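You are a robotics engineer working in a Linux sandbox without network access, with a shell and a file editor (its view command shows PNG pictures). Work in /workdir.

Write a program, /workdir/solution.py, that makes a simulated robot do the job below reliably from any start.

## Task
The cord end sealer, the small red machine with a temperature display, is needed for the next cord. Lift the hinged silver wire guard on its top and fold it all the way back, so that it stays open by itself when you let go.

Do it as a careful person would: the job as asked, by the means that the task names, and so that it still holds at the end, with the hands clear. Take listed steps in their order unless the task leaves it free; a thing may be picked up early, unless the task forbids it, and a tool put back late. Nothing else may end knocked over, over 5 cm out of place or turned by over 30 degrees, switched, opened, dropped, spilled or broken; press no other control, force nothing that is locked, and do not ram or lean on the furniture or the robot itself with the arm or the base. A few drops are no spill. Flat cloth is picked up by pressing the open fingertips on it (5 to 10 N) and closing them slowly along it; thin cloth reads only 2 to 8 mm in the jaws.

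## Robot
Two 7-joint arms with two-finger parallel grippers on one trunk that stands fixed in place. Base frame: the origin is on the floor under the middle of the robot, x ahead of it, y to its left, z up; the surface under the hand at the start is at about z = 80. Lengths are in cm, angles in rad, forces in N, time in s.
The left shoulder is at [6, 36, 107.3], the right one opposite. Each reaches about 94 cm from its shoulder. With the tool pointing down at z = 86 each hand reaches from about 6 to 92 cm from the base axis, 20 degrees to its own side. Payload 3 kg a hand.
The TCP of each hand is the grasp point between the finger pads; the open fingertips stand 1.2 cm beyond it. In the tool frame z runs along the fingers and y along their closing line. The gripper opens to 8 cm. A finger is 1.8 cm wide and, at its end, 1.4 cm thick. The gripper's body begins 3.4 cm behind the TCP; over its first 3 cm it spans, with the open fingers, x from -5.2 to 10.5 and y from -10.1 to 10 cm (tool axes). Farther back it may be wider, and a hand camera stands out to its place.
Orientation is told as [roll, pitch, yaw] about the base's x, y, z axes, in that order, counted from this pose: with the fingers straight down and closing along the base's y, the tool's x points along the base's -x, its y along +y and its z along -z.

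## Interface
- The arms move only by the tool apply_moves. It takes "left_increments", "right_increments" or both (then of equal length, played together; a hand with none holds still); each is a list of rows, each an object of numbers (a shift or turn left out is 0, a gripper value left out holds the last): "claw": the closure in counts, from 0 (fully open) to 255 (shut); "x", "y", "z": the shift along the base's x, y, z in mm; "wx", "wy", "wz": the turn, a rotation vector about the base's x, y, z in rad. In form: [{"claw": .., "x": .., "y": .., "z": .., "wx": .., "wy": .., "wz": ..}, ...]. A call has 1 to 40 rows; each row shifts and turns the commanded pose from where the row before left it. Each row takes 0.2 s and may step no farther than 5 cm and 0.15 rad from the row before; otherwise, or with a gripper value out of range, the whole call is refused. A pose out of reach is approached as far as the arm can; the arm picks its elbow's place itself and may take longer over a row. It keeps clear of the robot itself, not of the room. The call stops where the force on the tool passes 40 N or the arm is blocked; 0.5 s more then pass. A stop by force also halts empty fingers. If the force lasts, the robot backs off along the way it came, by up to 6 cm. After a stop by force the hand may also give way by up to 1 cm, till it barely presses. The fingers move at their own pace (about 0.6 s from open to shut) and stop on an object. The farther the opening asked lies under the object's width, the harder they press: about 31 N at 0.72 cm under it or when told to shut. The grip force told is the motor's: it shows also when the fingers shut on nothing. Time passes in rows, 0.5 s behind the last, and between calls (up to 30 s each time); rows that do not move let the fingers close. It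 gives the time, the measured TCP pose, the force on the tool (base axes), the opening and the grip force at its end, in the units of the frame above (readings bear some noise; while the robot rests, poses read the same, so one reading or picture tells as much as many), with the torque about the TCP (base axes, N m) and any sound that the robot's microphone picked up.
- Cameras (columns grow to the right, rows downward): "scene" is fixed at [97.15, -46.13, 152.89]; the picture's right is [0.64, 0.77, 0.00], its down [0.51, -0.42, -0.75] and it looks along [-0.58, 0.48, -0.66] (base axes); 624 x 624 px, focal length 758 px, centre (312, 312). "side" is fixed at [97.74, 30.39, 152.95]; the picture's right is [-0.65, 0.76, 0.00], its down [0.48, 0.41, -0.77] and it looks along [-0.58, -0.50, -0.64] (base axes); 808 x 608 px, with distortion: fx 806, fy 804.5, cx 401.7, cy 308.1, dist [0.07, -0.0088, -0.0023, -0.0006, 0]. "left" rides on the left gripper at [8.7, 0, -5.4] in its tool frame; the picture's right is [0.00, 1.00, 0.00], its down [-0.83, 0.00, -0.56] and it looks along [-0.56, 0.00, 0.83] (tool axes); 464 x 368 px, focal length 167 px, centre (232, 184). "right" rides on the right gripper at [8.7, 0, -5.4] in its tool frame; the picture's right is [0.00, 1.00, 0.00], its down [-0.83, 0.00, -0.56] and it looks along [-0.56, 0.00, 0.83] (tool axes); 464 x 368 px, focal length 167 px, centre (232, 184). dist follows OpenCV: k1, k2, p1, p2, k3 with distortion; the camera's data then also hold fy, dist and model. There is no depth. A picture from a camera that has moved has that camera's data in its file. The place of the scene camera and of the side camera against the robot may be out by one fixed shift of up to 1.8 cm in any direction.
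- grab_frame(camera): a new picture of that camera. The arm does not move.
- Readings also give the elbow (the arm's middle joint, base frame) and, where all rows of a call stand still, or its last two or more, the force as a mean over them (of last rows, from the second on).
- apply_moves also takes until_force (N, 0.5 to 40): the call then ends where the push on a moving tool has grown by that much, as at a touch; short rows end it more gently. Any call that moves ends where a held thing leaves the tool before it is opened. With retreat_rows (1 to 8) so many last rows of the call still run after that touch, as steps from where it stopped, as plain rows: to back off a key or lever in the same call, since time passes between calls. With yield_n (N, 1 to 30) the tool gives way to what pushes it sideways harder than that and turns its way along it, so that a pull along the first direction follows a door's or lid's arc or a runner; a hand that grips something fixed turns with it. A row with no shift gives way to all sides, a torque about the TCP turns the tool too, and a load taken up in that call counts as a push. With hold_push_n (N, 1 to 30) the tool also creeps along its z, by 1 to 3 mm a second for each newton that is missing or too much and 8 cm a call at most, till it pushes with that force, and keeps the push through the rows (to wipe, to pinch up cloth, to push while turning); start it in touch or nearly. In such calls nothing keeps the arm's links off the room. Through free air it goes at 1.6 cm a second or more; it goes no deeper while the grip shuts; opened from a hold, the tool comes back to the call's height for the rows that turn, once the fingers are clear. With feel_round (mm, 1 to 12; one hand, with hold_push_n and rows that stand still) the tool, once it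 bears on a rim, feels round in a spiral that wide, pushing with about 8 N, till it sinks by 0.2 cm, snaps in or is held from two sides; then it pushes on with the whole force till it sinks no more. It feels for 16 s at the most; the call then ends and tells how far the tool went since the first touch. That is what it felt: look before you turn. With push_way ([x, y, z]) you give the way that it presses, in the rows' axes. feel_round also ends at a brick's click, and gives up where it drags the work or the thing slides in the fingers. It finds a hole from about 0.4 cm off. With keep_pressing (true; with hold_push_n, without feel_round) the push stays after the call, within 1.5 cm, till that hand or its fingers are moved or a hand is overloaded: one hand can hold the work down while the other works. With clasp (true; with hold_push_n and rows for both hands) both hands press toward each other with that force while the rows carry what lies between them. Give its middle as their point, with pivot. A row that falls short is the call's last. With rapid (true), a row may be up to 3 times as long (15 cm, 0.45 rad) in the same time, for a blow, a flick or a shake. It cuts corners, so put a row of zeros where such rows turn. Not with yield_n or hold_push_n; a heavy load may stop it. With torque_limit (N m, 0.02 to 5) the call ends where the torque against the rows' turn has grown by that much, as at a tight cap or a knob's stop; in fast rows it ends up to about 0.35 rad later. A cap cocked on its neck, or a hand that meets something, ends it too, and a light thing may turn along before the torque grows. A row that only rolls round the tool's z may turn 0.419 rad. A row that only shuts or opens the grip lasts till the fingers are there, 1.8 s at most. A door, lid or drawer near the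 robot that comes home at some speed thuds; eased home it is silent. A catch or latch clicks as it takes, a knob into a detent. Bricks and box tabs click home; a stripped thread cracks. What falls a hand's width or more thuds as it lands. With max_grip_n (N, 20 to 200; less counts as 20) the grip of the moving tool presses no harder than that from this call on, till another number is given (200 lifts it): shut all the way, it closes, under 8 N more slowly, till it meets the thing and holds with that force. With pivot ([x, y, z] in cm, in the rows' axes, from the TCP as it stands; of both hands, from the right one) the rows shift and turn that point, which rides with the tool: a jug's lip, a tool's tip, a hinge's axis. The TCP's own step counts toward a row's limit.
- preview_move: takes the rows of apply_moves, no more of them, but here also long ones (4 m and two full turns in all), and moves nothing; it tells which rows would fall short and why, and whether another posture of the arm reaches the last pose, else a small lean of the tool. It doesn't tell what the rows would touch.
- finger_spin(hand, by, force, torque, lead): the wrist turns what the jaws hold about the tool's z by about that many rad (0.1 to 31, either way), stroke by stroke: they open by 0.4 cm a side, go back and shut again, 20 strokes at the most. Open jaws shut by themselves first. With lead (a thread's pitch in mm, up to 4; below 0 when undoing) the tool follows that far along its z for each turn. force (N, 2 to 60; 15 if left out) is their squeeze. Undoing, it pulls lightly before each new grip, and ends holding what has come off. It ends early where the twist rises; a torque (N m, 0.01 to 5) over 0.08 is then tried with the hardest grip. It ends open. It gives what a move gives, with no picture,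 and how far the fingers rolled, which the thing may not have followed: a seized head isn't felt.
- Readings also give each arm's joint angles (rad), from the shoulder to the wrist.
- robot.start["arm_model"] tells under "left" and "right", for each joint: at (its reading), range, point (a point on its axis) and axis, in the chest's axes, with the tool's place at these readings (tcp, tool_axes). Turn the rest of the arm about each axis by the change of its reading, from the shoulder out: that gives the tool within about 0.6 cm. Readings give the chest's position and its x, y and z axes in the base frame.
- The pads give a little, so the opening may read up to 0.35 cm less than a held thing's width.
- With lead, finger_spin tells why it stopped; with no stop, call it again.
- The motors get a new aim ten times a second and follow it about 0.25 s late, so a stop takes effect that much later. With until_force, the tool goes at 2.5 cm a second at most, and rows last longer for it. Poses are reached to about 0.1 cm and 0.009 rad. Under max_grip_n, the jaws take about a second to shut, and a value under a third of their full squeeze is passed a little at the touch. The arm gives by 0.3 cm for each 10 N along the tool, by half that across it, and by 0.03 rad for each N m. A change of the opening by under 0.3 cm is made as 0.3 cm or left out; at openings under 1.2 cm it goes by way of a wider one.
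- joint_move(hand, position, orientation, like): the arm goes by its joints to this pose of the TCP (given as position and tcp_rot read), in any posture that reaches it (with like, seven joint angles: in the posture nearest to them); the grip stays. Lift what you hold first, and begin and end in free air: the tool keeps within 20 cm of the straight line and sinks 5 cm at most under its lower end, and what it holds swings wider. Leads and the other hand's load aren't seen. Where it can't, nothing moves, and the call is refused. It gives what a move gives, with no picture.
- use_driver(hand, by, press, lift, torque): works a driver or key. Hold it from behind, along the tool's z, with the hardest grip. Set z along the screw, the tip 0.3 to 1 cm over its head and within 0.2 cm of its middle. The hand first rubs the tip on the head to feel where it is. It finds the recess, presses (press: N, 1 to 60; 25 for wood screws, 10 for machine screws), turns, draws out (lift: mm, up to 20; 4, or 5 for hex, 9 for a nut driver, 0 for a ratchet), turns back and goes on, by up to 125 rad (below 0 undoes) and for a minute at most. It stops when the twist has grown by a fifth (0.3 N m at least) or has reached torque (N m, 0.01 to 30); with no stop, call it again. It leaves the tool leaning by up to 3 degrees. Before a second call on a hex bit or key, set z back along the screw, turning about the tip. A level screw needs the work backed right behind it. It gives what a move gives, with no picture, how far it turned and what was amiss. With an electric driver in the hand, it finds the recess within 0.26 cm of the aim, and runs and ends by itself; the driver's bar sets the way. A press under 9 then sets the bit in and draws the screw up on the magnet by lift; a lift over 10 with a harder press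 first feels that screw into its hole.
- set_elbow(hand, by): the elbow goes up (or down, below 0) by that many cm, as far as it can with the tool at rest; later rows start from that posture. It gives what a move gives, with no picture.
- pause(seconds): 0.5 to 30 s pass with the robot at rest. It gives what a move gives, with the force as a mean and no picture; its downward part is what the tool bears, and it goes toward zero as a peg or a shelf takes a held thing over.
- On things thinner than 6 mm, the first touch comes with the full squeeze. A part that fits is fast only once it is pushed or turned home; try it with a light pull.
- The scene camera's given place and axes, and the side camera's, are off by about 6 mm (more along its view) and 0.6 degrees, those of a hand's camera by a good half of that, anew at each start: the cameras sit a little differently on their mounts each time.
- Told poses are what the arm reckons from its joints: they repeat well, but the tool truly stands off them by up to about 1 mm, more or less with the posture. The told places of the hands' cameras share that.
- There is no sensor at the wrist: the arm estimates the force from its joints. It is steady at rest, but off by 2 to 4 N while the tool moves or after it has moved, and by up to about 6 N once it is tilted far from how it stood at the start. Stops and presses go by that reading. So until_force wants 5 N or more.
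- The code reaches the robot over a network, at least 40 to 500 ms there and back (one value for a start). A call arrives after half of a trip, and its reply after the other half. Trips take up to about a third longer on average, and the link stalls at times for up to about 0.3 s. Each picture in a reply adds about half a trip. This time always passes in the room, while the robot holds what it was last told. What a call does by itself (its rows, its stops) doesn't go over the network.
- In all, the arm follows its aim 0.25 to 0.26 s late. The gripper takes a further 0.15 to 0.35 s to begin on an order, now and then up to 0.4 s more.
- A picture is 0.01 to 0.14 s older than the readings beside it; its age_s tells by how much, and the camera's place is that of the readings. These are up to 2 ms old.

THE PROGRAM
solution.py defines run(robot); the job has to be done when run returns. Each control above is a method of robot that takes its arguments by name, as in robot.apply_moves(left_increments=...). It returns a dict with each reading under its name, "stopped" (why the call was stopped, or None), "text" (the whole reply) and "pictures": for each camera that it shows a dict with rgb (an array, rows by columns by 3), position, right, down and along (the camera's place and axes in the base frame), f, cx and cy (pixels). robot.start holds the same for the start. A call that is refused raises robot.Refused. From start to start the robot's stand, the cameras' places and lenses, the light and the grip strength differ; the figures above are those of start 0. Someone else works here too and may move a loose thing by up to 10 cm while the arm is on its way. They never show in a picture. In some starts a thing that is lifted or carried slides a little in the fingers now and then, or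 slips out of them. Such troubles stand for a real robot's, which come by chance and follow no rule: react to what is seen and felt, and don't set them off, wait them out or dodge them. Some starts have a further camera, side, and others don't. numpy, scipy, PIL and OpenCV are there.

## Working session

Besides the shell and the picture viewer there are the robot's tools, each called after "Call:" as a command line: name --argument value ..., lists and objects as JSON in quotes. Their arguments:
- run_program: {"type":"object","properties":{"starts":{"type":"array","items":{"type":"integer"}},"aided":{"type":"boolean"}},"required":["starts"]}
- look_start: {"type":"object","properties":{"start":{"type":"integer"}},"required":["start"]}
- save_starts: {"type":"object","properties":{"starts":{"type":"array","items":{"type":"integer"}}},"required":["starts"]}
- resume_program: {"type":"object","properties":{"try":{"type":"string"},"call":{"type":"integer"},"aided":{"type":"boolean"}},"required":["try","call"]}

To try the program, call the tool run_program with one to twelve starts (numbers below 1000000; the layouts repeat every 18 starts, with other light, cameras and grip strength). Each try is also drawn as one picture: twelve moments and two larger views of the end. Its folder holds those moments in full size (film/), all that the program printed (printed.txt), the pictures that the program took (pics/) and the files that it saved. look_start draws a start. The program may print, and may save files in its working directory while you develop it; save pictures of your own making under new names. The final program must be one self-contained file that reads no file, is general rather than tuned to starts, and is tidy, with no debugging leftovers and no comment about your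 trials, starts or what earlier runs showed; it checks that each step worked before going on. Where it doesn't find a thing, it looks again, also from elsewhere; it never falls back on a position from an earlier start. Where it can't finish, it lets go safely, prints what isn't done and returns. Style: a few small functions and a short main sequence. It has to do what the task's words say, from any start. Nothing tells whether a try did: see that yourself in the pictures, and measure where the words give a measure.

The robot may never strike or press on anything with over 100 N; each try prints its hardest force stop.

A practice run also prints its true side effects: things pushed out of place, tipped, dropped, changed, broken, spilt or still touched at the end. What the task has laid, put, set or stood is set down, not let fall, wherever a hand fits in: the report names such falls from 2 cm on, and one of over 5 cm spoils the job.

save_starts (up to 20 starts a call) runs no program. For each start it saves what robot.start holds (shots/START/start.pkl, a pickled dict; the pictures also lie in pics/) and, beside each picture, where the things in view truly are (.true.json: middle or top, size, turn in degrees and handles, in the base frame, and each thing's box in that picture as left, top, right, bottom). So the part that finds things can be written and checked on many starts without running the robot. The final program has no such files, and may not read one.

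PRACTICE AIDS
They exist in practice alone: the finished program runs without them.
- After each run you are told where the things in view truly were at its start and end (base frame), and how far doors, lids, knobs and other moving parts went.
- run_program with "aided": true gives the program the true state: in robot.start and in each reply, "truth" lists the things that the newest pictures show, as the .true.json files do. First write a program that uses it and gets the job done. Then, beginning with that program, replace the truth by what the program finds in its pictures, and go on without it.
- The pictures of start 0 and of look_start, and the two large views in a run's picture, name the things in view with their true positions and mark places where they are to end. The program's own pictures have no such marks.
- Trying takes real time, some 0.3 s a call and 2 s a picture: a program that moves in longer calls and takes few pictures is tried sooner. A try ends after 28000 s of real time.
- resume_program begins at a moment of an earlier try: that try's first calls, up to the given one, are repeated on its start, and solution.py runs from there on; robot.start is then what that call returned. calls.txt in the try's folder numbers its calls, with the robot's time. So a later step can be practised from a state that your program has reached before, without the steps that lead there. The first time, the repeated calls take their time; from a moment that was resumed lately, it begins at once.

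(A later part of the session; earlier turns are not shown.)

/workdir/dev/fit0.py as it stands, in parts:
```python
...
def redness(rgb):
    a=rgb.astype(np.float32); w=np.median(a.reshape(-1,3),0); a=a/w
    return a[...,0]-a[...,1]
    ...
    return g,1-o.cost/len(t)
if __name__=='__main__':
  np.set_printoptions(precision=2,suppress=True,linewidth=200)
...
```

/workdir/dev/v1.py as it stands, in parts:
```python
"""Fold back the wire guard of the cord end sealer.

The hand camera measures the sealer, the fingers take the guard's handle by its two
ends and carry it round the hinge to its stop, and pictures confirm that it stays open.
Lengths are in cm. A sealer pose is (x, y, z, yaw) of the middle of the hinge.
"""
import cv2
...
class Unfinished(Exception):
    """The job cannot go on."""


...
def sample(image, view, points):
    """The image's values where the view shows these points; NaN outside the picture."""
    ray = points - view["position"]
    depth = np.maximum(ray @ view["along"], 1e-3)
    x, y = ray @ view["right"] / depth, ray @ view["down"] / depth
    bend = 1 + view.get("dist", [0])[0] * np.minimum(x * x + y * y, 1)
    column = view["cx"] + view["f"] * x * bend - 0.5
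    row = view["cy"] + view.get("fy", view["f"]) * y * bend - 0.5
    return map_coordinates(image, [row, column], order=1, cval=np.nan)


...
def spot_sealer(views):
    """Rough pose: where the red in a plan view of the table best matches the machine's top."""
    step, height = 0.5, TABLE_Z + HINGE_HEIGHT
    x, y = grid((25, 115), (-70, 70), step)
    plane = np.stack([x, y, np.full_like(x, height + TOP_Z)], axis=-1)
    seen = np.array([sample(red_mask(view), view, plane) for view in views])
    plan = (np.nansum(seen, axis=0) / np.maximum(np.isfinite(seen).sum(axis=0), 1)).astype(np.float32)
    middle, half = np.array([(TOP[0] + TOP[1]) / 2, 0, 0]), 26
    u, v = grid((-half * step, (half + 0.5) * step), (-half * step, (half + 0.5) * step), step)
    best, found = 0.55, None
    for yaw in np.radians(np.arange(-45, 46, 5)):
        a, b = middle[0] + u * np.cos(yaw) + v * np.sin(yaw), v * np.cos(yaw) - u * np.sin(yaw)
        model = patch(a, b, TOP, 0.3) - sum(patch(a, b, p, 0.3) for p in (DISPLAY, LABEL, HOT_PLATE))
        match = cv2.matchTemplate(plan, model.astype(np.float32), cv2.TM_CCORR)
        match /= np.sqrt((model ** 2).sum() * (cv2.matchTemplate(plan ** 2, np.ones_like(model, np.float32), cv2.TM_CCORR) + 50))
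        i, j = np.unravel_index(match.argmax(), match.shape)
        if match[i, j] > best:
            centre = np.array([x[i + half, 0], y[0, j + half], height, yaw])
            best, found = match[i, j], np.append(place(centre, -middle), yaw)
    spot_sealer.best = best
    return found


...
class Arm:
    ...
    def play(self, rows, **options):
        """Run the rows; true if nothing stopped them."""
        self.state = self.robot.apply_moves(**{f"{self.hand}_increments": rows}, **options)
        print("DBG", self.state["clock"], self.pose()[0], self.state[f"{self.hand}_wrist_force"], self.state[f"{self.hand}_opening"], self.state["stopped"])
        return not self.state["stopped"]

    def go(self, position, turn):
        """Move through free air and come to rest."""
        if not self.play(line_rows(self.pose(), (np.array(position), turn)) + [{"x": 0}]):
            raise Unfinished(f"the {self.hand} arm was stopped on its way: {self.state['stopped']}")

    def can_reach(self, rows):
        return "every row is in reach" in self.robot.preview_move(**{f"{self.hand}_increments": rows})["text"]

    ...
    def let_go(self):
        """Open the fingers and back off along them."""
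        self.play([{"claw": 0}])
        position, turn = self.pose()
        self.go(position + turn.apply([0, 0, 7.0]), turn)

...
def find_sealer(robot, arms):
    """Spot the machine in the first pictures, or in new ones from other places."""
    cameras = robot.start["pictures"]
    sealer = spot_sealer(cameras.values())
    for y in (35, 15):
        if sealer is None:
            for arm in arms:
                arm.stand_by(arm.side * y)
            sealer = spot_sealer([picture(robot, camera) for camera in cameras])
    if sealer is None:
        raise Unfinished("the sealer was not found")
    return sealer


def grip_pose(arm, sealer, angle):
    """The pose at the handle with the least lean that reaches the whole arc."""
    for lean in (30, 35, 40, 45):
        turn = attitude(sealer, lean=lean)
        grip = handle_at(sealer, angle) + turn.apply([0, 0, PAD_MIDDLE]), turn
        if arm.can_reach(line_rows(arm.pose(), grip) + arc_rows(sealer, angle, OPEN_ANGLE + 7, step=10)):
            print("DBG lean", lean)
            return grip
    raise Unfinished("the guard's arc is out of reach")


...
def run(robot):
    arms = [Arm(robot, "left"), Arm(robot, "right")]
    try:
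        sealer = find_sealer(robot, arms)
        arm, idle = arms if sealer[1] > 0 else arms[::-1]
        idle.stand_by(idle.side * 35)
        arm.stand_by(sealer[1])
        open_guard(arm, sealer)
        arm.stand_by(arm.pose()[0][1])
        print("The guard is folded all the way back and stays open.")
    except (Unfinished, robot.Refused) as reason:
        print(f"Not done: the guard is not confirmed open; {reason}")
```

View /tmp/a.png

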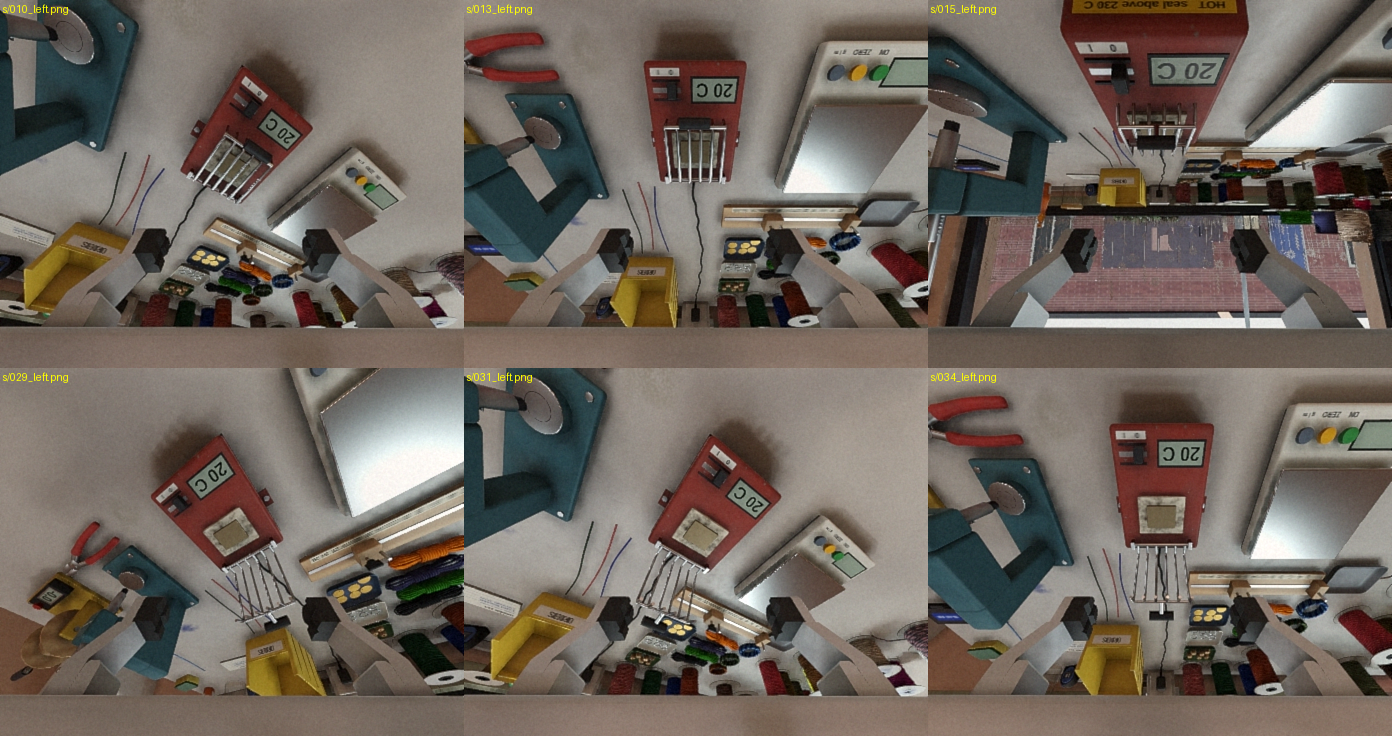

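```bash
cd /workdir; cat > solution.py <<'E'
"""Fold back the wire guard of the cord end sealer.

A hand camera measures the sealer, the fingers take the guard's handle by its two ends
and carry it round the hinge to its stop, and new pictures confirm that it stays open.
Lengths are in cm. A pose of the machine is (x, y, z, yaw) of the middle of its hinge.
"""
import cv2
import numpy as np
from scipy.ndimage import map_coordinates
from scipy.optimize import least_squares
from scipy.spatial.transform import Rotation
from scipy.special import expit

# The machine's shape in its own frame: origin in the hinge, x from the display toward the
# hinge, z up. Rectangles on its top are (x from, x to, y from, y to).
TOP = (-16.7, 0.7, -6.2, 6.2)
DISPLAY = (-14.93, -11.83, -0.55, 5.5)
LABEL = (-15.82, -14.92, -5.6, -2.0)
HOT_PLATE = (-8.2, -1.8, -3.6, 3.6)
TOP_Z = -0.9
PANEL = np.array([-13.5, 0.0, TOP_Z])  # middle of the strip with the display and the label
HANDLE = np.array([-10.4, 0.0, 4.2])  # with the guard shut
HANDLE_GRIP = (4.6, 5.4)  # the jaws' opening with the handle between them
HINGE_HEIGHT = 5.9
OPEN_ANGLE, NEARLY_OPEN, PAST_STOP = 105.0, 100.0, 112.0  # degrees

TABLE_Z = 80.0
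STAND_BY_X = 45.0
PAD_MIDDLE = 0.25  # beyond the TCP
TRIES = 5

# Viewpoints clear of the guard's swing: the TCP in the machine's frame, and the hand's yaw
# and forward lean in degrees. All but the last one look down on the guard.
VIEWPOINTS = [((-8.5, 3.0, 18.0), -35, 0), ((-8.5, -3.0, 18.0), 35, 0),
              ((-7.0, 0.0, 19.0), 0, 0), ((-16.5, 0.0, 12.5), 0, 45)]
VIEW_SHIFTS = [(0, 0, 0), (-2, 3, 1), (-2, -3, 1), (-3, 0, 3)]


class Unfinished(Exception):
    """The job cannot go on."""


# ---------------------------------------------------------------- geometry

def place(pose, points):
    """Points of a frame with this (x, y, z, yaw) in the base frame."""
    return pose[:3] + Rotation.from_euler("z", pose[3]).apply(points)


def shifted(pose, point):
    """The same frame with its origin moved to one of its points."""
    return np.append(place(pose, point), pose[3])


def handle_at(sealer, angle):
    return place(sealer, Rotation.from_euler("y", angle, degrees=True).apply(HANDLE))


def attitude(sealer, yaw=0, lean=0):
    """The hand's turn from straight down; a lean points the fingers toward the hinge."""
    return Rotation.from_euler("yz", [-np.radians(lean), sealer[3] + np.radians(yaw)])


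def grid(x_range, y_range, step):
    return np.meshgrid(np.arange(*x_range, step), np.arange(*y_range, step), indexing="ij")


def patch(x, y, rectangle, softness):
    """1 inside the rectangle and 0 outside, with soft edges."""
    x0, x1, y0, y1 = rectangle
    return np.prod([expit(d / softness) for d in (x - x0, x1 - x, y - y0, y1 - y)], axis=0)


def camera_axes(view):
    return np.column_stack([view["right"], view["down"], view["along"]])


def sample(image, view, points):
    """The image's values where the view shows these points; NaN outside the picture."""
    ray = (points - view["position"]) @ camera_axes(view)
    depth = np.maximum(ray[..., 2], 1e-3)
    x, y = ray[..., 0] / depth, ray[..., 1] / depth
    bend = 1 + view.get("dist", [0])[0] * np.minimum(x * x + y * y, 1)
    column = view["cx"] + view["f"] * x * bend - 0.5
    row = view["cy"] + view.get("fy", view["f"]) * y * bend - 0.5
    return map_coordinates(image, [row, column], order=1, cval=np.nan)


# ---------------------------------------------------------------- seeing

def red_mask(view):
    r, g, b = cv2.split(cv2.GaussianBlur(view["rgb"], (0, 0), 0.8).astype(np.float32))
    return np.clip(((r - g - np.abs(g - b)) / (r + g + b + 20) - 0.06) / 0.12, 0, 1)


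def spot_sealer(views):
    """The rough pose at which the machine's top best matches the red in a plan view, or None."""
    step, height = 0.5, TABLE_Z + HINGE_HEIGHT
    x, y = grid((25, 115), (-70, 70), step)
    plane = np.stack([x, y, np.full_like(x, height + TOP_Z)], axis=-1)
    seen = np.array([sample(red_mask(view), view, plane) for view in views])
    plan = np.nansum(seen, axis=0) / np.maximum(np.isfinite(seen).sum(axis=0), 1)
    middle = np.array([(TOP[0] + TOP[1]) / 2, 0, 0])
    u, v = grid((-13, 13.1), (-13, 13.1), step)
    least, found = 0.8, None
    for yaw in np.radians(np.arange(-45, 46, 5)):
        a, b = middle[0] + u * np.cos(yaw) + v * np.sin(yaw), v * np.cos(yaw) - u * np.sin(yaw)
        model = patch(a, b, TOP, 0.3) - sum(patch(a, b, p, 0.3) for p in (DISPLAY, LABEL, HOT_PLATE))
        misfit = cv2.matchTemplate(np.float32(plan), np.float32(model), cv2.TM_SQDIFF) / np.sum(model ** 2)
        cell = np.unravel_index(misfit.argmin(), misfit.shape)
        if misfit[cell] < least:
            centre = np.array([x[cell] - u[0, 0], y[cell] - v[0, 0], height, yaw])
            least, found = misfit[cell], shifted(centre, -middle)
    return found


def panel_misfit(view, step, blur):
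    """A function that tells how a pose of the panel disagrees with the picture's redness."""
    x, y = grid((LABEL[0] - 0.4, DISPLAY[1] + 0.9), (TOP[2] + 0.2, TOP[3] - 0.15), step)
    off_switch = (x < LABEL[1] + 0.2) | (y > DISPLAY[2] - 0.6)
    x, y = x[off_switch], y[off_switch]
    points = np.stack([x, y, np.full_like(x, TOP_Z)], axis=-1) - PANEL
    red = cv2.GaussianBlur(view["rgb"][..., 0] - view["rgb"][..., 1].astype(float), (0, 0), blur)

    def unit(values):
        values = values - values.mean()
        return values / (np.linalg.norm(values) + 1e-6)

    model = unit(-patch(x, y, DISPLAY, 0.1 * blur) - patch(x, y, LABEL, 0.1 * blur))
    return lambda pose: unit(np.nan_to_num(sample(red, view, place(pose, points)))) - model


def fit_panel(view, guess):
    """The panel's pose that lines the display and the label up with one picture, or None."""
    coarse, fine = panel_misfit(view, 0.2, 2.0), panel_misfit(view, 0.1, 0.7)
    start, shifts = shifted(guess, PANEL), np.arange(-3, 3.1, 0.4)
    poses = [start + [dx, dy, 0, turn] for dx in shifts for dy in shifts for turn in (-0.1, 0, 0.1)]
    poses.sort(key=lambda pose: np.sum(coarse(pose) ** 2))
    options = dict(x_scale=[1, 1, 1, 0.1], max_nfev=20)
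    best = min((least_squares(coarse, pose, **options) for pose in poses[:6]), key=lambda fit: fit.cost)
    pose = least_squares(fine, best.x, **options).x
    return pose if np.sum(coarse(pose) ** 2) < 0.5 and np.sum(fine(pose) ** 2) < 0.5 else None


def reconcile(views, panels):
    """The machine's pose and the camera's offset on its mount, or None if the views disagree.

    The offset turns with the hand while the machine stays put, which tells the two apart.
    """
    terms = np.vstack([np.hstack([np.eye(3), -camera_axes(view)]) for view in views])
    seen = np.concatenate([panel[:3] for panel in panels])
    keep_small = 0.2 * np.eye(6)[3:]
    solution = np.linalg.lstsq(np.vstack([terms, keep_small]), np.append(seen, np.zeros(3)), rcond=None)[0]
    position, offset = solution[:3], solution[3:]
    if np.abs(terms @ solution - seen).max() > 0.4 or np.linalg.norm(offset) > 2:
        return None
    return shifted(np.append(position, np.median([panel[3] for panel in panels])), -PANEL), offset


def guard_angle(views, sealer, offset):
    """The angle at which the views show the black handle on its arc, or None."""
    angles = np.arange(-3, PAST_STOP)
    axis = attitude(sealer).apply([0, 1, 0])
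    u, v = (part.ravel() for part in grid((-2.6, 2.61), (-1.3, 1.31), 0.2))
    inside = (np.abs(u) < 1.7) & (np.abs(v) < 0.6)
    around = (np.abs(u) > 2.1) | (np.abs(v) > 0.8)
    contrast = np.zeros(len(angles))
    for view in views:
        view = dict(view, position=view["position"] + camera_axes(view) @ offset)
        light = view["rgb"].max(axis=2)
        light = np.clip(light / np.median(light), 0.3, 0.7)
        for i, angle in enumerate(angles):
            centre = handle_at(sealer, angle)
            across = np.cross(centre - view["position"], axis)
            values = sample(light, view, centre + np.outer(u, axis) + np.outer(v, across / np.linalg.norm(across)))
            contrast[i] += np.nan_to_num(values[around].mean() - values[inside].mean()) / len(views)
    return float(np.clip(angles[contrast.argmax()], 0, OPEN_ANGLE)) if contrast.max() > 0.12 else None


# ---------------------------------------------------------------- moving

def line_rows(start, end):
    """Rows for a straight move between two (position, turn) poses of the hand."""
    shift, spin = end[0] - start[0], (end[1] * start[1].inv()).as_rotvec()
    count = int(max(np.linalg.norm(shift) / 3.0, np.linalg.norm(spin) / 0.1)) + 1
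    step = np.concatenate([shift * 10, spin]) / count
    return [dict(zip(("x", "y", "z", "wx", "wy", "wz"), step.tolist())) for _ in range(count)]


def arc_rows(sealer, first, last, step):
    """Rows that carry the handle round the hinge; it swivels between the pads."""
    angles = np.linspace(first, last, int((last - first) / step) + 2)
    shifts = np.diff([handle_at(sealer, angle) for angle in angles], axis=0)
    return [dict(zip("xyz", (shift * 10).tolist())) for shift in shifts]


class Arm:
    """One arm with its latest readings."""

    def __init__(self, robot, hand):
        self.robot, self.hand, self.state = robot, hand, robot.start
        self.side = 1 if hand == "left" else -1

    def read(self, name):
        return self.state[f"{self.hand}_{name}"]

    def pose(self):
        return np.array(self.read("position")), Rotation.from_euler("xyz", self.read("tcp_rot"))

    def play(self, rows, **options):
        """Run the rows; true if nothing stopped them."""
        self.state = self.robot.apply_moves(**{f"{self.hand}_increments": rows}, **options)
        return not self.state["stopped"]

    def go(self, position, turn):
        """Move through free air and come to rest."""
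        if not self.play(line_rows(self.pose(), (np.array(position), turn)) + [{"x": 0}]):
            raise Unfinished(f"the {self.hand} arm was held up: {self.state['stopped']}")

    def can_reach(self, rows):
        return "every row is in reach" in self.robot.preview_move(**{f"{self.hand}_increments": rows})["text"]

    def let_go(self):
        """Open the fingers and back off along them."""
        self.play([{"claw": 0}])
        position, turn = self.pose()
        self.go(position + turn.apply([0, 0, 7.0]), turn)

    def stand_by(self, y=None):
        """Draw back and up, away from the things on the table, and only then cross to y."""
        position = self.pose()[0]
        height = max(position[2], TABLE_Z + 30)
        self.go([STAND_BY_X, position[1], height], Rotation.identity())
        if y is not None:
            self.go([STAND_BY_X, y, height], Rotation.identity())


# ---------------------------------------------------------------- the job

def picture(robot, camera):
    return robot.grab_frame(camera=camera)["pictures"][camera]


def spot_anew(robot):
    return spot_sealer([picture(robot, camera) for camera in robot.start["pictures"]])


def find_sealer(robot, arms):
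    """Spot the machine in the first pictures, or else in new ones from other places."""
    sealer = spot_sealer(robot.start["pictures"].values())
    for y in (35, 16):
        if sealer is None:
            for arm in arms:
                arm.stand_by(arm.side * y)
            sealer = spot_anew(robot)
    if sealer is None:
        raise Unfinished("the sealer was not found")
    return sealer


def look_round(arm, guess, shift):
    """Visit the viewpoints: the machine's pose and the guard's angle, or None."""
    views, panels = [], []
    for point, yaw, lean in VIEWPOINTS:
        arm.go(place(guess, np.add(point, shift)), attitude(guess, yaw, lean))
        views.append(picture(arm.robot, arm.hand))
        panels.append(fit_panel(views[-1], guess))
        if panels[-1] is None:
            return None
        guess = shifted(panels[-1], -PANEL)
    measured = reconcile(views, panels)
    angle = guard_angle(views[:-1], *measured) if measured else None
    return None if angle is None else (measured[0], angle)


def survey(arm, guess):
    """The machine's pose and the guard's angle, from other viewpoints if the first do not tell."""
    for shift in VIEW_SHIFTS:
        seen = look_round(arm, guess, shift)
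        if seen:
            return seen
        arm.stand_by()
        spotted = spot_anew(arm.robot)
        guess = guess if spotted is None else spotted
    raise Unfinished("the sealer and its guard could not be made out from close by")


def grip_pose(arm, sealer, angle):
    """The hand's pose at the handle, with the least lean that reaches the whole arc."""
    for lean in (30, 35, 40, 45):
        turn = attitude(sealer, lean=lean)
        grip = handle_at(sealer, angle) + turn.apply([0, 0, PAD_MIDDLE]), turn
        if arm.can_reach(line_rows(arm.pose(), grip) + arc_rows(sealer, angle, PAST_STOP, 10)):
            return grip
    raise Unfinished("the guard's arc is out of reach")


def fold_back(arm, sealer, angle):
    """Take the handle by its ends, carry it round until the stop is felt, and let go."""
    position, turn = grip_pose(arm, sealer, angle)
    arm.go(position + turn.apply([0, 0, 5.0]), turn)
    if arm.play(line_rows(arm.pose(), (position, turn)), until_force=10):
        arm.play([{"claw": 255}], max_grip_n=20)
        for first, last, step, force in ((angle, NEARLY_OPEN, 5, 15), (NEARLY_OPEN, PAST_STOP, 2, 7)):
            holding = HANDLE_GRIP[0] < arm.read("opening") < HANDLE_GRIP[1]
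            if not holding or not arm.play(arc_rows(sealer, first, last, step), until_force=force):
                break
    arm.let_go()


def open_guard(arm, guess):
    """Fold and look, until the guard is seen standing open by itself."""
    sealer, angle = survey(arm, guess)
    for _ in range(TRIES):
        if angle < NEARLY_OPEN:
            fold_back(arm, sealer, angle)
            sealer, angle = survey(arm, sealer)
    if angle < NEARLY_OPEN:
        raise Unfinished(f"it stands at {angle:.0f} of {OPEN_ANGLE:.0f} degrees")


def clear_away(arm):
    """Leave the hand open and away from the machine."""
    try:
        if arm.read("opening") < 7:
            arm.let_go()
        arm.stand_by()
    except (Unfinished, arm.robot.Refused) as reason:
        print(f"Not done: drawing the hand back; {reason}")


def run(robot):
    arms = [Arm(robot, "left"), Arm(robot, "right")]
    arm = arms[0]
    try:
        sealer = find_sealer(robot, arms)
        arm, idle = arms if sealer[1] > 0 else arms[::-1]
        idle.stand_by(idle.side * 35)
        arm.stand_by(sealer[1])
        open_guard(arm, sealer)
        print("The guard is folded all the way back and stays open.")
    except (Unfinished, robot.Refused) as reason:
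        print(f"Not done: folding the guard back; {reason}")
    clear_away(arm)
E
cat > dev/ev3.py <<'E'
"""offline check of the perception on the pictures of earlier runs"""
import sys,pickle,glob,json,re,numpy as np,cv2
from PIL import Image
sys.path.insert(0,'.')
src=open('solution.py').read()
src=src.replace("    return float(np.clip(angles[contrast","    G['c']=contrast; G['a']=angles\n    return float(np.clip(angles[contrast")
src=src.replace("    return found\n","    G['least']=least\n    return found\n")
src=src.replace("    return pose if np.sum(coarse","    G['q']=(np.sum(coarse(pose)**2),np.sum(fine(pose)**2))\n    return pose if np.sum(coarse")
src=src.replace("    if np.abs(terms @ solution","    G['res']=np.abs(terms @ solution - seen).max()\n    if np.abs(terms @ solution")
import types; S=types.ModuleType('S'); G={}; S.G=G; exec(src,S.__dict__)
np.set_printoptions(precision=2,suppress=True,linewidth=200)
def load(f):
    v={k:(np.array(x) if isinstance(x,list) else x) for k,x in json.load(open(f[:-4]+'.json')).items()}
    v['rgb']=np.array(Image.open(f).convert('RGB')); return v
def truth(s):
    return np.array([t for t in json.load(open(f'shots/{s%18}/pics/000_left.true.json'))['things'] if 'guard' in t['name']][0]['pivot'])
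def curve():
    c,a=G['c'],G['a']; i=c.argmax()
    return 'pk %d %.2f other %.2f at95 %.2f'%(a[i],c[i],c[np.abs(a-a[i])>15].max(),c[a==95][0])
if __name__=='__main__':
  E=[]
  for pat in sys.argv[1:]:
   for r in sorted(glob.glob(f'runs/{pat}_start*')):
    s=int(r.split('start')[1]); P=truth(s)
    fs=[f for f in sorted(glob.glob(r+'/pics/*.png')) if '/000_' not in f]; V=[load(f) for f in fs]
    g=np.r_[P,0]; pans=[];q=[]
    for v in V[:4]: pans.append(S.fit_panel(v,g)); q.append(G['q'][1])
    m=S.reconcile(V[:4],pans); e=m[0]-g; E.append(np.r_[S.handle_at(m[0],0)-P-S.HANDLE,np.degrees(e[3])])
    S.guard_angle(V[:3],*m); c0=curve(); n=-4 if len(V)%4==0 else -3; S.guard_angle(V[n:][:3],*m)
    print(s,len(V),E[-1],'off',m[1],'q',np.array(q),'res %.2f'%G['res'],'|',c0,'|',curve())
  print('mean',np.mean(E,0),'sd',np.std(E,0),'max',np.abs(E).max(0))
E
cat > dev/ev4.py <<'E'
from ev3 import *
for cams in (None,['scene','left','right'],['left','right'],['scene']):
    L=[];Er=[];F=[]
    for s in sorted(int(p.split('/')[1]) for p in glob.glob('shots/*')):
        d=pickle.load(open(f'shots/{s}/start.pkl','rb')); P=truth(s)
        vs=[d['pictures'][c] for c in (cams or d['pictures'])]
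        r=S.spot_sealer(vs); L.append(G['least'])
        if r is not None: Er.append(np.r_[S.place(r,S.PANEL)[:2]-(P+S.PANEL)[:2],np.degrees(r[3])])
        hid=[]
        for v in vs:   # paint the sealer out, to see what else would match
            pts=np.array([[x,y,z] for x in(-18,2) for y in(-8,8) for z in(-6,1)])+P
            ray=(pts-v['position'])@S.camera_axes(v); uv=ray[:,:2]/ray[:,2:]*v['f']+[v['cx'],v['cy']]
            im=v['rgb'].copy(); cv2.fillConvexPoly(im,cv2.convexHull(uv.astype(np.int32)),(128,128,128)); hid.append(dict(v,rgb=im))
        F.append(S.spot_sealer(hid) is not None)
    print(cams,'n',len(L),'found',len(Er),'misfit %.2f..%.2f'%(min(L),max(L)),'max err',np.abs(Er).max(0),'false finds',sum(F))
E
python3 dev/ev3.py 006; PYTHONPATH=dev python3 dev/ev4.py
```

```text
11 7 [-0.1   0.04 -0.02  0.01] off [-0.24  0.4   0.52] q [0.05 0.06 0.05 0.05] res 0.10 | pk -1 0.28 other 0.09 at95 0.01 | pk 110 0.30 other 0.25 at95 0.26
18 7 [ 0.12  0.06 -0.07 -0.12] off [ 0.01 -0.24 -0.28] q [0.05 0.06 0.05 0.07] res 0.05 | pk -1 0.25 other 0.09 at95 -0.01 | pk 107 0.32 other 0.22 at95 0.27
20 7 [ 0.07  0.01 -0.02 -0.02] off [ 0.14 -0.38  0.14] q [0.07 0.08 0.08 0.1 ] res 0.10 | pk -1 0.27 other 0.07 at95 0.00 | pk 111 0.27 other 0.23 at95 0.23
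9 7 [-0.04  0.1  -0.03  0.13] off [ 0.02  0.21 -0.45] q [0.05 0.07 0.04 0.08] res 0.13 | pk -1 0.29 other 0.05 at95 -0.03 | pk 108 0.30 other 0.21 at95 0.25
mean [ 0.01  0.05 -0.04  0.  ] sd [0.09 0.03 0.02 0.09] max [0.12 0.1  0.07 0.13]Traceback (most recent call last):
  File "/workdir/dev/ev4.py", line 1, in <module>
    from ev3 import *
  File "/workdir/dev/ev3.py", line 2, in <module>
    import sys,pickle,glob,json,re,numpy as np,cv2
ModuleNotFoundError: No module named 'cv2'
```

```bash
cd /workdir && cat solution.py && ls dev runs
```

```text
"""Fold back the wire guard of the cord end sealer.

A hand camera measures the sealer, the fingers take the guard's handle by its two ends
and carry it round the hinge to its stop, and new pictures confirm that it stays open.
Lengths are in cm. A pose of the machine is (x, y, z, yaw) of the middle of its hinge.
"""
import cv2
import numpy as np
from scipy.ndimage import map_coordinates
from scipy.optimize import least_squares
from scipy.spatial.transform import Rotation
from scipy.special import expit

# The machine's shape in its own frame: origin in the hinge, x from the display toward the
# hinge, z up. Rectangles on its top are (x from, x to, y from, y to).
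TOP = (-16.7, 0.7, -6.2, 6.2)
DISPLAY = (-14.93, -11.83, -0.55, 5.5)
LABEL = (-15.82, -14.92, -5.6, -2.0)
HOT_PLATE = (-8.2, -1.8, -3.6, 3.6)
TOP_Z = -0.9
PANEL = np.array([-13.5, 0.0, TOP_Z])  # middle of the strip with the display and the label
HANDLE = np.array([-10.4, 0.0, 4.2])  # with the guard shut
HANDLE_GRIP = (4.6, 5.4)  # the jaws' opening with the handle between them
HINGE_HEIGHT = 5.9
OPEN_ANGLE, NEARLY_OPEN, PAST_STOP = 105.0, 100.0, 112.0  # degrees

TABLE_Z = 80.0
STAND_BY_X = 45.0
PAD_MIDDLE = 0.25  # beyond the TCP
TRIES = 5

# Viewpoints clear of the guard's swing: the TCP in the machine's frame, and the hand's yaw
# and forward lean in degrees. All but the last one look down on the guard.
VIEWPOINTS = [((-8.5, 3.0, 18.0), -35, 0), ((-8.5, -3.0, 18.0), 35, 0),
              ((-7.0, 0.0, 19.0), 0, 0), ((-16.5, 0.0, 12.5), 0, 45)]
VIEW_SHIFTS = [(0, 0, 0), (-2, 3, 1), (-2, -3, 1), (-3, 0, 3)]


class Unfinished(Exception):
    """The job cannot go on."""


# ---------------------------------------------------------------- geometry

def place(pose, points):
    """Points of a frame with this (x, y, z, yaw) in the base frame."""
    return pose[:3] + Rotation.from_euler("z", pose[3]).apply(points)


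def shifted(pose, point):
    """The same frame with its origin moved to one of its points."""
    return np.append(place(pose, point), pose[3])


def handle_at(sealer, angle):
    return place(sealer, Rotation.from_euler("y", angle, degrees=True).apply(HANDLE))


def attitude(sealer, yaw=0, lean=0):
    """The hand's turn from straight down; a lean points the fingers toward the hinge."""
    return Rotation.from_euler("yz", [-np.radians(lean), sealer[3] + np.radians(yaw)])


def grid(x_range, y_range, step):
    return np.meshgrid(np.arange(*x_range, step), np.arange(*y_range, step), indexing="ij")


def patch(x, y, rectangle, softness):
    """1 inside the rectangle and 0 outside, with soft edges."""
    x0, x1, y0, y1 = rectangle
    return np.prod([expit(d / softness) for d in (x - x0, x1 - x, y - y0, y1 - y)], axis=0)


def camera_axes(view):
    return np.column_stack([view["right"], view["down"], view["along"]])


def sample(image, view, points):
    """The image's values where the view shows these points; NaN outside the picture."""
    ray = (points - view["position"]) @ camera_axes(view)
    depth = np.maximum(ray[..., 2], 1e-3)
    x, y = ray[..., 0] / depth, ray[..., 1] / depth
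    bend = 1 + view.get("dist", [0])[0] * np.minimum(x * x + y * y, 1)
    column = view["cx"] + view["f"] * x * bend - 0.5
    row = view["cy"] + view.get("fy", view["f"]) * y * bend - 0.5
    return map_coordinates(image, [row, column], order=1, cval=np.nan)


# ---------------------------------------------------------------- seeing

def red_mask(view):
    r, g, b = cv2.split(cv2.GaussianBlur(view["rgb"], (0, 0), 0.8).astype(np.float32))
    return np.clip(((r - g - np.abs(g - b)) / (r + g + b + 20) - 0.06) / 0.12, 0, 1)


def spot_sealer(views):
    """The rough pose at which the machine's top best matches the red in a plan view, or None."""
    step, height = 0.5, TABLE_Z + HINGE_HEIGHT
    x, y = grid((25, 115), (-70, 70), step)
    plane = np.stack([x, y, np.full_like(x, height + TOP_Z)], axis=-1)
    seen = np.array([sample(red_mask(view), view, plane) for view in views])
    plan = np.nansum(seen, axis=0) / np.maximum(np.isfinite(seen).sum(axis=0), 1)
    middle = np.array([(TOP[0] + TOP[1]) / 2, 0, 0])
    u, v = grid((-13, 13.1), (-13, 13.1), step)
    least, found = 0.8, None
    for yaw in np.radians(np.arange(-45, 46, 5)):
        a, b = middle[0] + u * np.cos(yaw) + v * np.sin(yaw), v * np.cos(yaw) - u * np.sin(yaw)
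        model = patch(a, b, TOP, 0.3) - sum(patch(a, b, p, 0.3) for p in (DISPLAY, LABEL, HOT_PLATE))
        misfit = cv2.matchTemplate(np.float32(plan), np.float32(model), cv2.TM_SQDIFF) / np.sum(model ** 2)
        cell = np.unravel_index(misfit.argmin(), misfit.shape)
        if misfit[cell] < least:
            centre = np.array([x[cell] - u[0, 0], y[cell] - v[0, 0], height, yaw])
            least, found = misfit[cell], shifted(centre, -middle)
    return found


def panel_misfit(view, step, blur):
    """A function that tells how a pose of the panel disagrees with the picture's redness."""
    x, y = grid((LABEL[0] - 0.4, DISPLAY[1] + 0.9), (TOP[2] + 0.2, TOP[3] - 0.15), step)
    off_switch = (x < LABEL[1] + 0.2) | (y > DISPLAY[2] - 0.6)
    x, y = x[off_switch], y[off_switch]
    points = np.stack([x, y, np.full_like(x, TOP_Z)], axis=-1) - PANEL
    red = cv2.GaussianBlur(view["rgb"][..., 0] - view["rgb"][..., 1].astype(float), (0, 0), blur)

    def unit(values):
        values = values - values.mean()
        return values / (np.linalg.norm(values) + 1e-6)

    model = unit(-patch(x, y, DISPLAY, 0.1 * blur) - patch(x, y, LABEL, 0.1 * blur))
    return lambda pose: unit(np.nan_to_num(sample(red, view, place(pose, points)))) - model


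def fit_panel(view, guess):
    """The panel's pose that lines the display and the label up with one picture, or None."""
    coarse, fine = panel_misfit(view, 0.2, 2.0), panel_misfit(view, 0.1, 0.7)
    start, shifts = shifted(guess, PANEL), np.arange(-3, 3.1, 0.4)
    poses = [start + [dx, dy, 0, turn] for dx in shifts for dy in shifts for turn in (-0.1, 0, 0.1)]
    poses.sort(key=lambda pose: np.sum(coarse(pose) ** 2))
    options = dict(x_scale=[1, 1, 1, 0.1], max_nfev=20)
    best = min((least_squares(coarse, pose, **options) for pose in poses[:6]), key=lambda fit: fit.cost)
    pose = least_squares(fine, best.x, **options).x
    return pose if np.sum(coarse(pose) ** 2) < 0.5 and np.sum(fine(pose) ** 2) < 0.5 else None


def reconcile(views, panels):
    """The machine's pose and the camera's offset on its mount, or None if the views disagree.

    The offset turns with the hand while the machine stays put, which tells the two apart.
    """
    terms = np.vstack([np.hstack([np.eye(3), -camera_axes(view)]) for view in views])
    seen = np.concatenate([panel[:3] for panel in panels])
    keep_small = 0.2 * np.eye(6)[3:]
    solution = np.linalg.lstsq(np.vstack([terms, keep_small]), np.append(seen, np.zeros(3)), rcond=None)[0]
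    position, offset = solution[:3], solution[3:]
    if np.abs(terms @ solution - seen).max() > 0.4 or np.linalg.norm(offset) > 2:
        return None
    return shifted(np.append(position, np.median([panel[3] for panel in panels])), -PANEL), offset


def guard_angle(views, sealer, offset):
    """The angle at which the views show the black handle on its arc, or None."""
    angles = np.arange(-3, PAST_STOP)
    axis = attitude(sealer).apply([0, 1, 0])
    u, v = (part.ravel() for part in grid((-2.6, 2.61), (-1.3, 1.31), 0.2))
    inside = (np.abs(u) < 1.7) & (np.abs(v) < 0.6)
    around = (np.abs(u) > 2.1) | (np.abs(v) > 0.8)
    contrast = np.zeros(len(angles))
    for view in views:
        view = dict(view, position=view["position"] + camera_axes(view) @ offset)
        light = view["rgb"].max(axis=2)
        light = np.clip(light / np.median(light), 0.3, 0.7)
        for i, angle in enumerate(angles):
            centre = handle_at(sealer, angle)
            across = np.cross(centre - view["position"], axis)
            values = sample(light, view, centre + np.outer(u, axis) + np.outer(v, across / np.linalg.norm(across)))
            contrast[i] += np.nan_to_num(values[around].mean() - values[inside].mean()) / len(views)
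    return float(np.clip(angles[contrast.argmax()], 0, OPEN_ANGLE)) if contrast.max() > 0.12 else None


# ---------------------------------------------------------------- moving

def line_rows(start, end):
    """Rows for a straight move between two (position, turn) poses of the hand."""
    shift, spin = end[0] - start[0], (end[1] * start[1].inv()).as_rotvec()
    count = int(max(np.linalg.norm(shift) / 3.0, np.linalg.norm(spin) / 0.1)) + 1
    step = np.concatenate([shift * 10, spin]) / count
    return [dict(zip(("x", "y", "z", "wx", "wy", "wz"), step.tolist())) for _ in range(count)]


def arc_rows(sealer, first, last, step):
    """Rows that carry the handle round the hinge; it swivels between the pads."""
    angles = np.linspace(first, last, int((last - first) / step) + 2)
    shifts = np.diff([handle_at(sealer, angle) for angle in angles], axis=0)
    return [dict(zip("xyz", (shift * 10).tolist())) for shift in shifts]


class Arm:
    """One arm with its latest readings."""

    def __init__(self, robot, hand):
        self.robot, self.hand, self.state = robot, hand, robot.start
        self.side = 1 if hand == "left" else -1

    def read(self, name):
        return self.state[f"{self.hand}_{name}"]

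    def pose(self):
        return np.array(self.read("position")), Rotation.from_euler("xyz", self.read("tcp_rot"))

    def play(self, rows, **options):
        """Run the rows; true if nothing stopped them."""
        self.state = self.robot.apply_moves(**{f"{self.hand}_increments": rows}, **options)
        return not self.state["stopped"]

    def go(self, position, turn):
        """Move through free air and come to rest."""
        if not self.play(line_rows(self.pose(), (np.array(position), turn)) + [{"x": 0}]):
            raise Unfinished(f"the {self.hand} arm was held up: {self.state['stopped']}")

    def can_reach(self, rows):
        return "every row is in reach" in self.robot.preview_move(**{f"{self.hand}_increments": rows})["text"]

    def let_go(self):
        """Open the fingers and back off along them."""
        self.play([{"claw": 0}])
        position, turn = self.pose()
        self.go(position + turn.apply([0, 0, 7.0]), turn)

    def stand_by(self, y=None):
        """Draw back and up, away from the things on the table, and only then cross to y."""
        position = self.pose()[0]
        height = max(position[2], TABLE_Z + 30)
        self.go([STAND_BY_X, position[1], height], Rotation.identity())
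        if y is not None:
            self.go([STAND_BY_X, y, height], Rotation.identity())


# ---------------------------------------------------------------- the job

def picture(robot, camera):
    return robot.grab_frame(camera=camera)["pictures"][camera]


def spot_anew(robot):
    return spot_sealer([picture(robot, camera) for camera in robot.start["pictures"]])


def find_sealer(robot, arms):
    """Spot the machine in the first pictures, or else in new ones from other places."""
    sealer = spot_sealer(robot.start["pictures"].values())
    for y in (35, 16):
        if sealer is None:
            for arm in arms:
                arm.stand_by(arm.side * y)
            sealer = spot_anew(robot)
    if sealer is None:
        raise Unfinished("the sealer was not found")
    return sealer


def look_round(arm, guess, shift):
    """Visit the viewpoints: the machine's pose and the guard's angle, or None."""
    views, panels = [], []
    for point, yaw, lean in VIEWPOINTS:
        arm.go(place(guess, np.add(point, shift)), attitude(guess, yaw, lean))
        views.append(picture(arm.robot, arm.hand))
        panels.append(fit_panel(views[-1], guess))
        if panels[-1] is None:
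            return None
        guess = shifted(panels[-1], -PANEL)
    measured = reconcile(views, panels)
    angle = guard_angle(views[:-1], *measured) if measured else None
    return None if angle is None else (measured[0], angle)


def survey(arm, guess):
    """The machine's pose and the guard's angle, from other viewpoints if the first do not tell."""
    for shift in VIEW_SHIFTS:
        seen = look_round(arm, guess, shift)
        if seen:
            return seen
        arm.stand_by()
        spotted = spot_anew(arm.robot)
        guess = guess if spotted is None else spotted
    raise Unfinished("the sealer and its guard could not be made out from close by")


def grip_pose(arm, sealer, angle):
    """The hand's pose at the handle, with the least lean that reaches the whole arc."""
    for lean in (30, 35, 40, 45):
        turn = attitude(sealer, lean=lean)
        grip = handle_at(sealer, angle) + turn.apply([0, 0, PAD_MIDDLE]), turn
        if arm.can_reach(line_rows(arm.pose(), grip) + arc_rows(sealer, angle, PAST_STOP, 10)):
            return grip
    raise Unfinished("the guard's arc is out of reach")


def fold_back(arm, sealer, angle):
    """Take the handle by its ends, carry it round until the stop is felt, and let go."""
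    position, turn = grip_pose(arm, sealer, angle)
    arm.go(position + turn.apply([0, 0, 5.0]), turn)
    if arm.play(line_rows(arm.pose(), (position, turn)), until_force=10):
        arm.play([{"claw": 255}], max_grip_n=20)
        for first, last, step, force in ((angle, NEARLY_OPEN, 5, 15), (NEARLY_OPEN, PAST_STOP, 2, 7)):
            holding = HANDLE_GRIP[0] < arm.read("opening") < HANDLE_GRIP[1]
            if not holding or not arm.play(arc_rows(sealer, first, last, step), until_force=force):
                break
    arm.let_go()


def open_guard(arm, guess):
    """Fold and look, until the guard is seen standing open by itself."""
    sealer, angle = survey(arm, guess)
    for _ in range(TRIES):
        if angle < NEARLY_OPEN:
            fold_back(arm, sealer, angle)
            sealer, angle = survey(arm, sealer)
    if angle < NEARLY_OPEN:
        raise Unfinished(f"it stands at {angle:.0f} of {OPEN_ANGLE:.0f} degrees")


def clear_away(arm):
    """Leave the hand open and away from the machine."""
    try:
        if arm.read("opening") < 7:
            arm.let_go()
        arm.stand_by()
    except (Unfinished, arm.robot.Refused) as reason:
        print(f"Not done: drawing the hand back; {reason}")


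def run(robot):
    arms = [Arm(robot, "left"), Arm(robot, "right")]
    arm = arms[0]
    try:
        sealer = find_sealer(robot, arms)
        arm, idle = arms if sealer[1] > 0 else arms[::-1]
        idle.stand_by(idle.side * 35)
        arm.stand_by(sealer[1])
        open_guard(arm, sealer)
        print("The guard is folded all the way back and stays open.")
    except (Unfinished, robot.Refused) as reason:
        print(f"Not done: folding the guard back; {reason}")
    clear_away(arm)
dev:
collect.py
ev0.py
ev1.py
ev2.py
ev3.py
ev4.py
fit0.py
mont.py
rect.py
v1.py

runs:
002_start0
002_start3
003_start2
004_start3
005_start17
005_start4
005_start5
005_start6
005_start7
005_start8
006_start11
006_start18
006_start20
006_start9
```

```bash
cd /workdir && cat dev/ev3.py dev/ev4.py dev/mont.py && timeout 500 python3 dev/ev4.py
```

```text
"""offline check of the perception on the pictures of earlier runs"""
import sys,pickle,glob,json,re,numpy as np,cv2
from PIL import Image
sys.path.insert(0,'.')
src=open('solution.py').read()
src=src.replace("    return float(np.clip(angles[contrast","    G['c']=contrast; G['a']=angles\n    return float(np.clip(angles[contrast")
src=src.replace("    return found\n","    G['least']=least\n    return found\n")
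src=src.replace("    return pose if np.sum(coarse","    G['q']=(np.sum(coarse(pose)**2),np.sum(fine(pose)**2))\n    return pose if np.sum(coarse")
src=src.replace("    if np.abs(terms @ solution","    G['res']=np.abs(terms @ solution - seen).max()\n    if np.abs(terms @ solution")
import types; S=types.ModuleType('S'); G={}; S.G=G; exec(src,S.__dict__)
np.set_printoptions(precision=2,suppress=True,linewidth=200)
def load(f):
    v={k:(np.array(x) if isinstance(x,list) else x) for k,x in json.load(open(f[:-4]+'.json')).items()}
    v['rgb']=np.array(Image.open(f).convert('RGB')); return v
def truth(s):
    return np.array([t for t in json.load(open(f'shots/{s%18}/pics/000_left.true.json'))['things'] if 'guard' in t['name']][0]['pivot'])
def curve():
    c,a=G['c'],G['a']; i=c.argmax()
    return 'pk %d %.2f other %.2f at95 %.2f'%(a[i],c[i],c[np.abs(a-a[i])>15].max(),c[a==95][0])
if __name__=='__main__':
  E=[]
  for pat in sys.argv[1:]:
   for r in sorted(glob.glob(f'runs/{pat}_start*')):
    s=int(r.split('start')[1]); P=truth(s)
    fs=[f for f in sorted(glob.glob(r+'/pics/*.png')) if '/000_' not in f]; V=[load(f) for f in fs]
    g=np.r_[P,0]; pans=[];q=[]
    for v in V[:4]: pans.append(S.fit_panel(v,g)); q.append(G['q'][1])
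    m=S.reconcile(V[:4],pans); e=m[0]-g; E.append(np.r_[S.handle_at(m[0],0)-P-S.HANDLE,np.degrees(e[3])])
    S.guard_angle(V[:3],*m); c0=curve(); n=-4 if len(V)%4==0 else -3; S.guard_angle(V[n:][:3],*m)
    print(s,len(V),E[-1],'off',m[1],'q',np.array(q),'res %.2f'%G['res'],'|',c0,'|',curve())
  print('mean',np.mean(E,0),'sd',np.std(E,0),'max',np.abs(E).max(0))
from ev3 import *
for cams in (None,['scene','left','right'],['left','right'],['scene']):
    L=[];Er=[];F=[]
    for s in sorted(int(p.split('/')[1]) for p in glob.glob('shots/*')):
        d=pickle.load(open(f'shots/{s}/start.pkl','rb')); P=truth(s)
        vs=[d['pictures'][c] for c in (cams or d['pictures'])]
        r=S.spot_sealer(vs); L.append(G['least'])
        if r is not None: Er.append(np.r_[S.place(r,S.PANEL)[:2]-(P+S.PANEL)[:2],np.degrees(r[3])])
        hid=[]
        for v in vs:   # paint the sealer out, to see what else would match
            pts=np.array([[x,y,z] for x in(-18,2) for y in(-8,8) for z in(-6,1)])+P
            ray=(pts-v['position'])@S.camera_axes(v); uv=ray[:,:2]/ray[:,2:]*v['f']+[v['cx'],v['cy']]
            im=v['rgb'].copy(); cv2.fillConvexPoly(im,cv2.convexHull(uv.astype(np.int32)),(128,128,128)); hid.append(dict(v,rgb=im))
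        F.append(S.spot_sealer(hid) is not None)
    print(cams,'n',len(L),'found',len(Er),'misfit %.2f..%.2f'%(min(L),max(L)),'max err',np.abs(Er).max(0),'false finds',sum(F))
import pickle,sys
from PIL import Image, ImageDraw
def mont(items,out,cols=3,w=464,h=368):
    rows=(len(items)+cols-1)//cols
    im=Image.new('RGB',(w*cols,h*rows))
    for i,(tag,rgb) in enumerate(items):
        t=Image.fromarray(rgb); t=t.resize((w,h),Image.LANCZOS) if t.size!=(w,h) else t
        ImageDraw.Draw(t).text((3,3),str(tag),fill=(255,255,0))
        im.paste(t,((i%cols)*w,(i//cols)*h))
    im.save(out)
None n 18 found 18 misfit 0.24..0.45 max err [0.52 0.98 5.  ] false finds 18
['scene', 'left', 'right'] n 18 found 18 misfit 0.21..0.53 max err [0.5  1.48 5.  ] false finds 18
['left', 'right'] n 18 found 18 misfit 0.32..0.58 max err [0.5 0.5 0. ] false finds 18
['scene'] n 18 found 16 misfit 0.46..0.80 max err [ 2.31 21.58 15.  ] false finds 3
```

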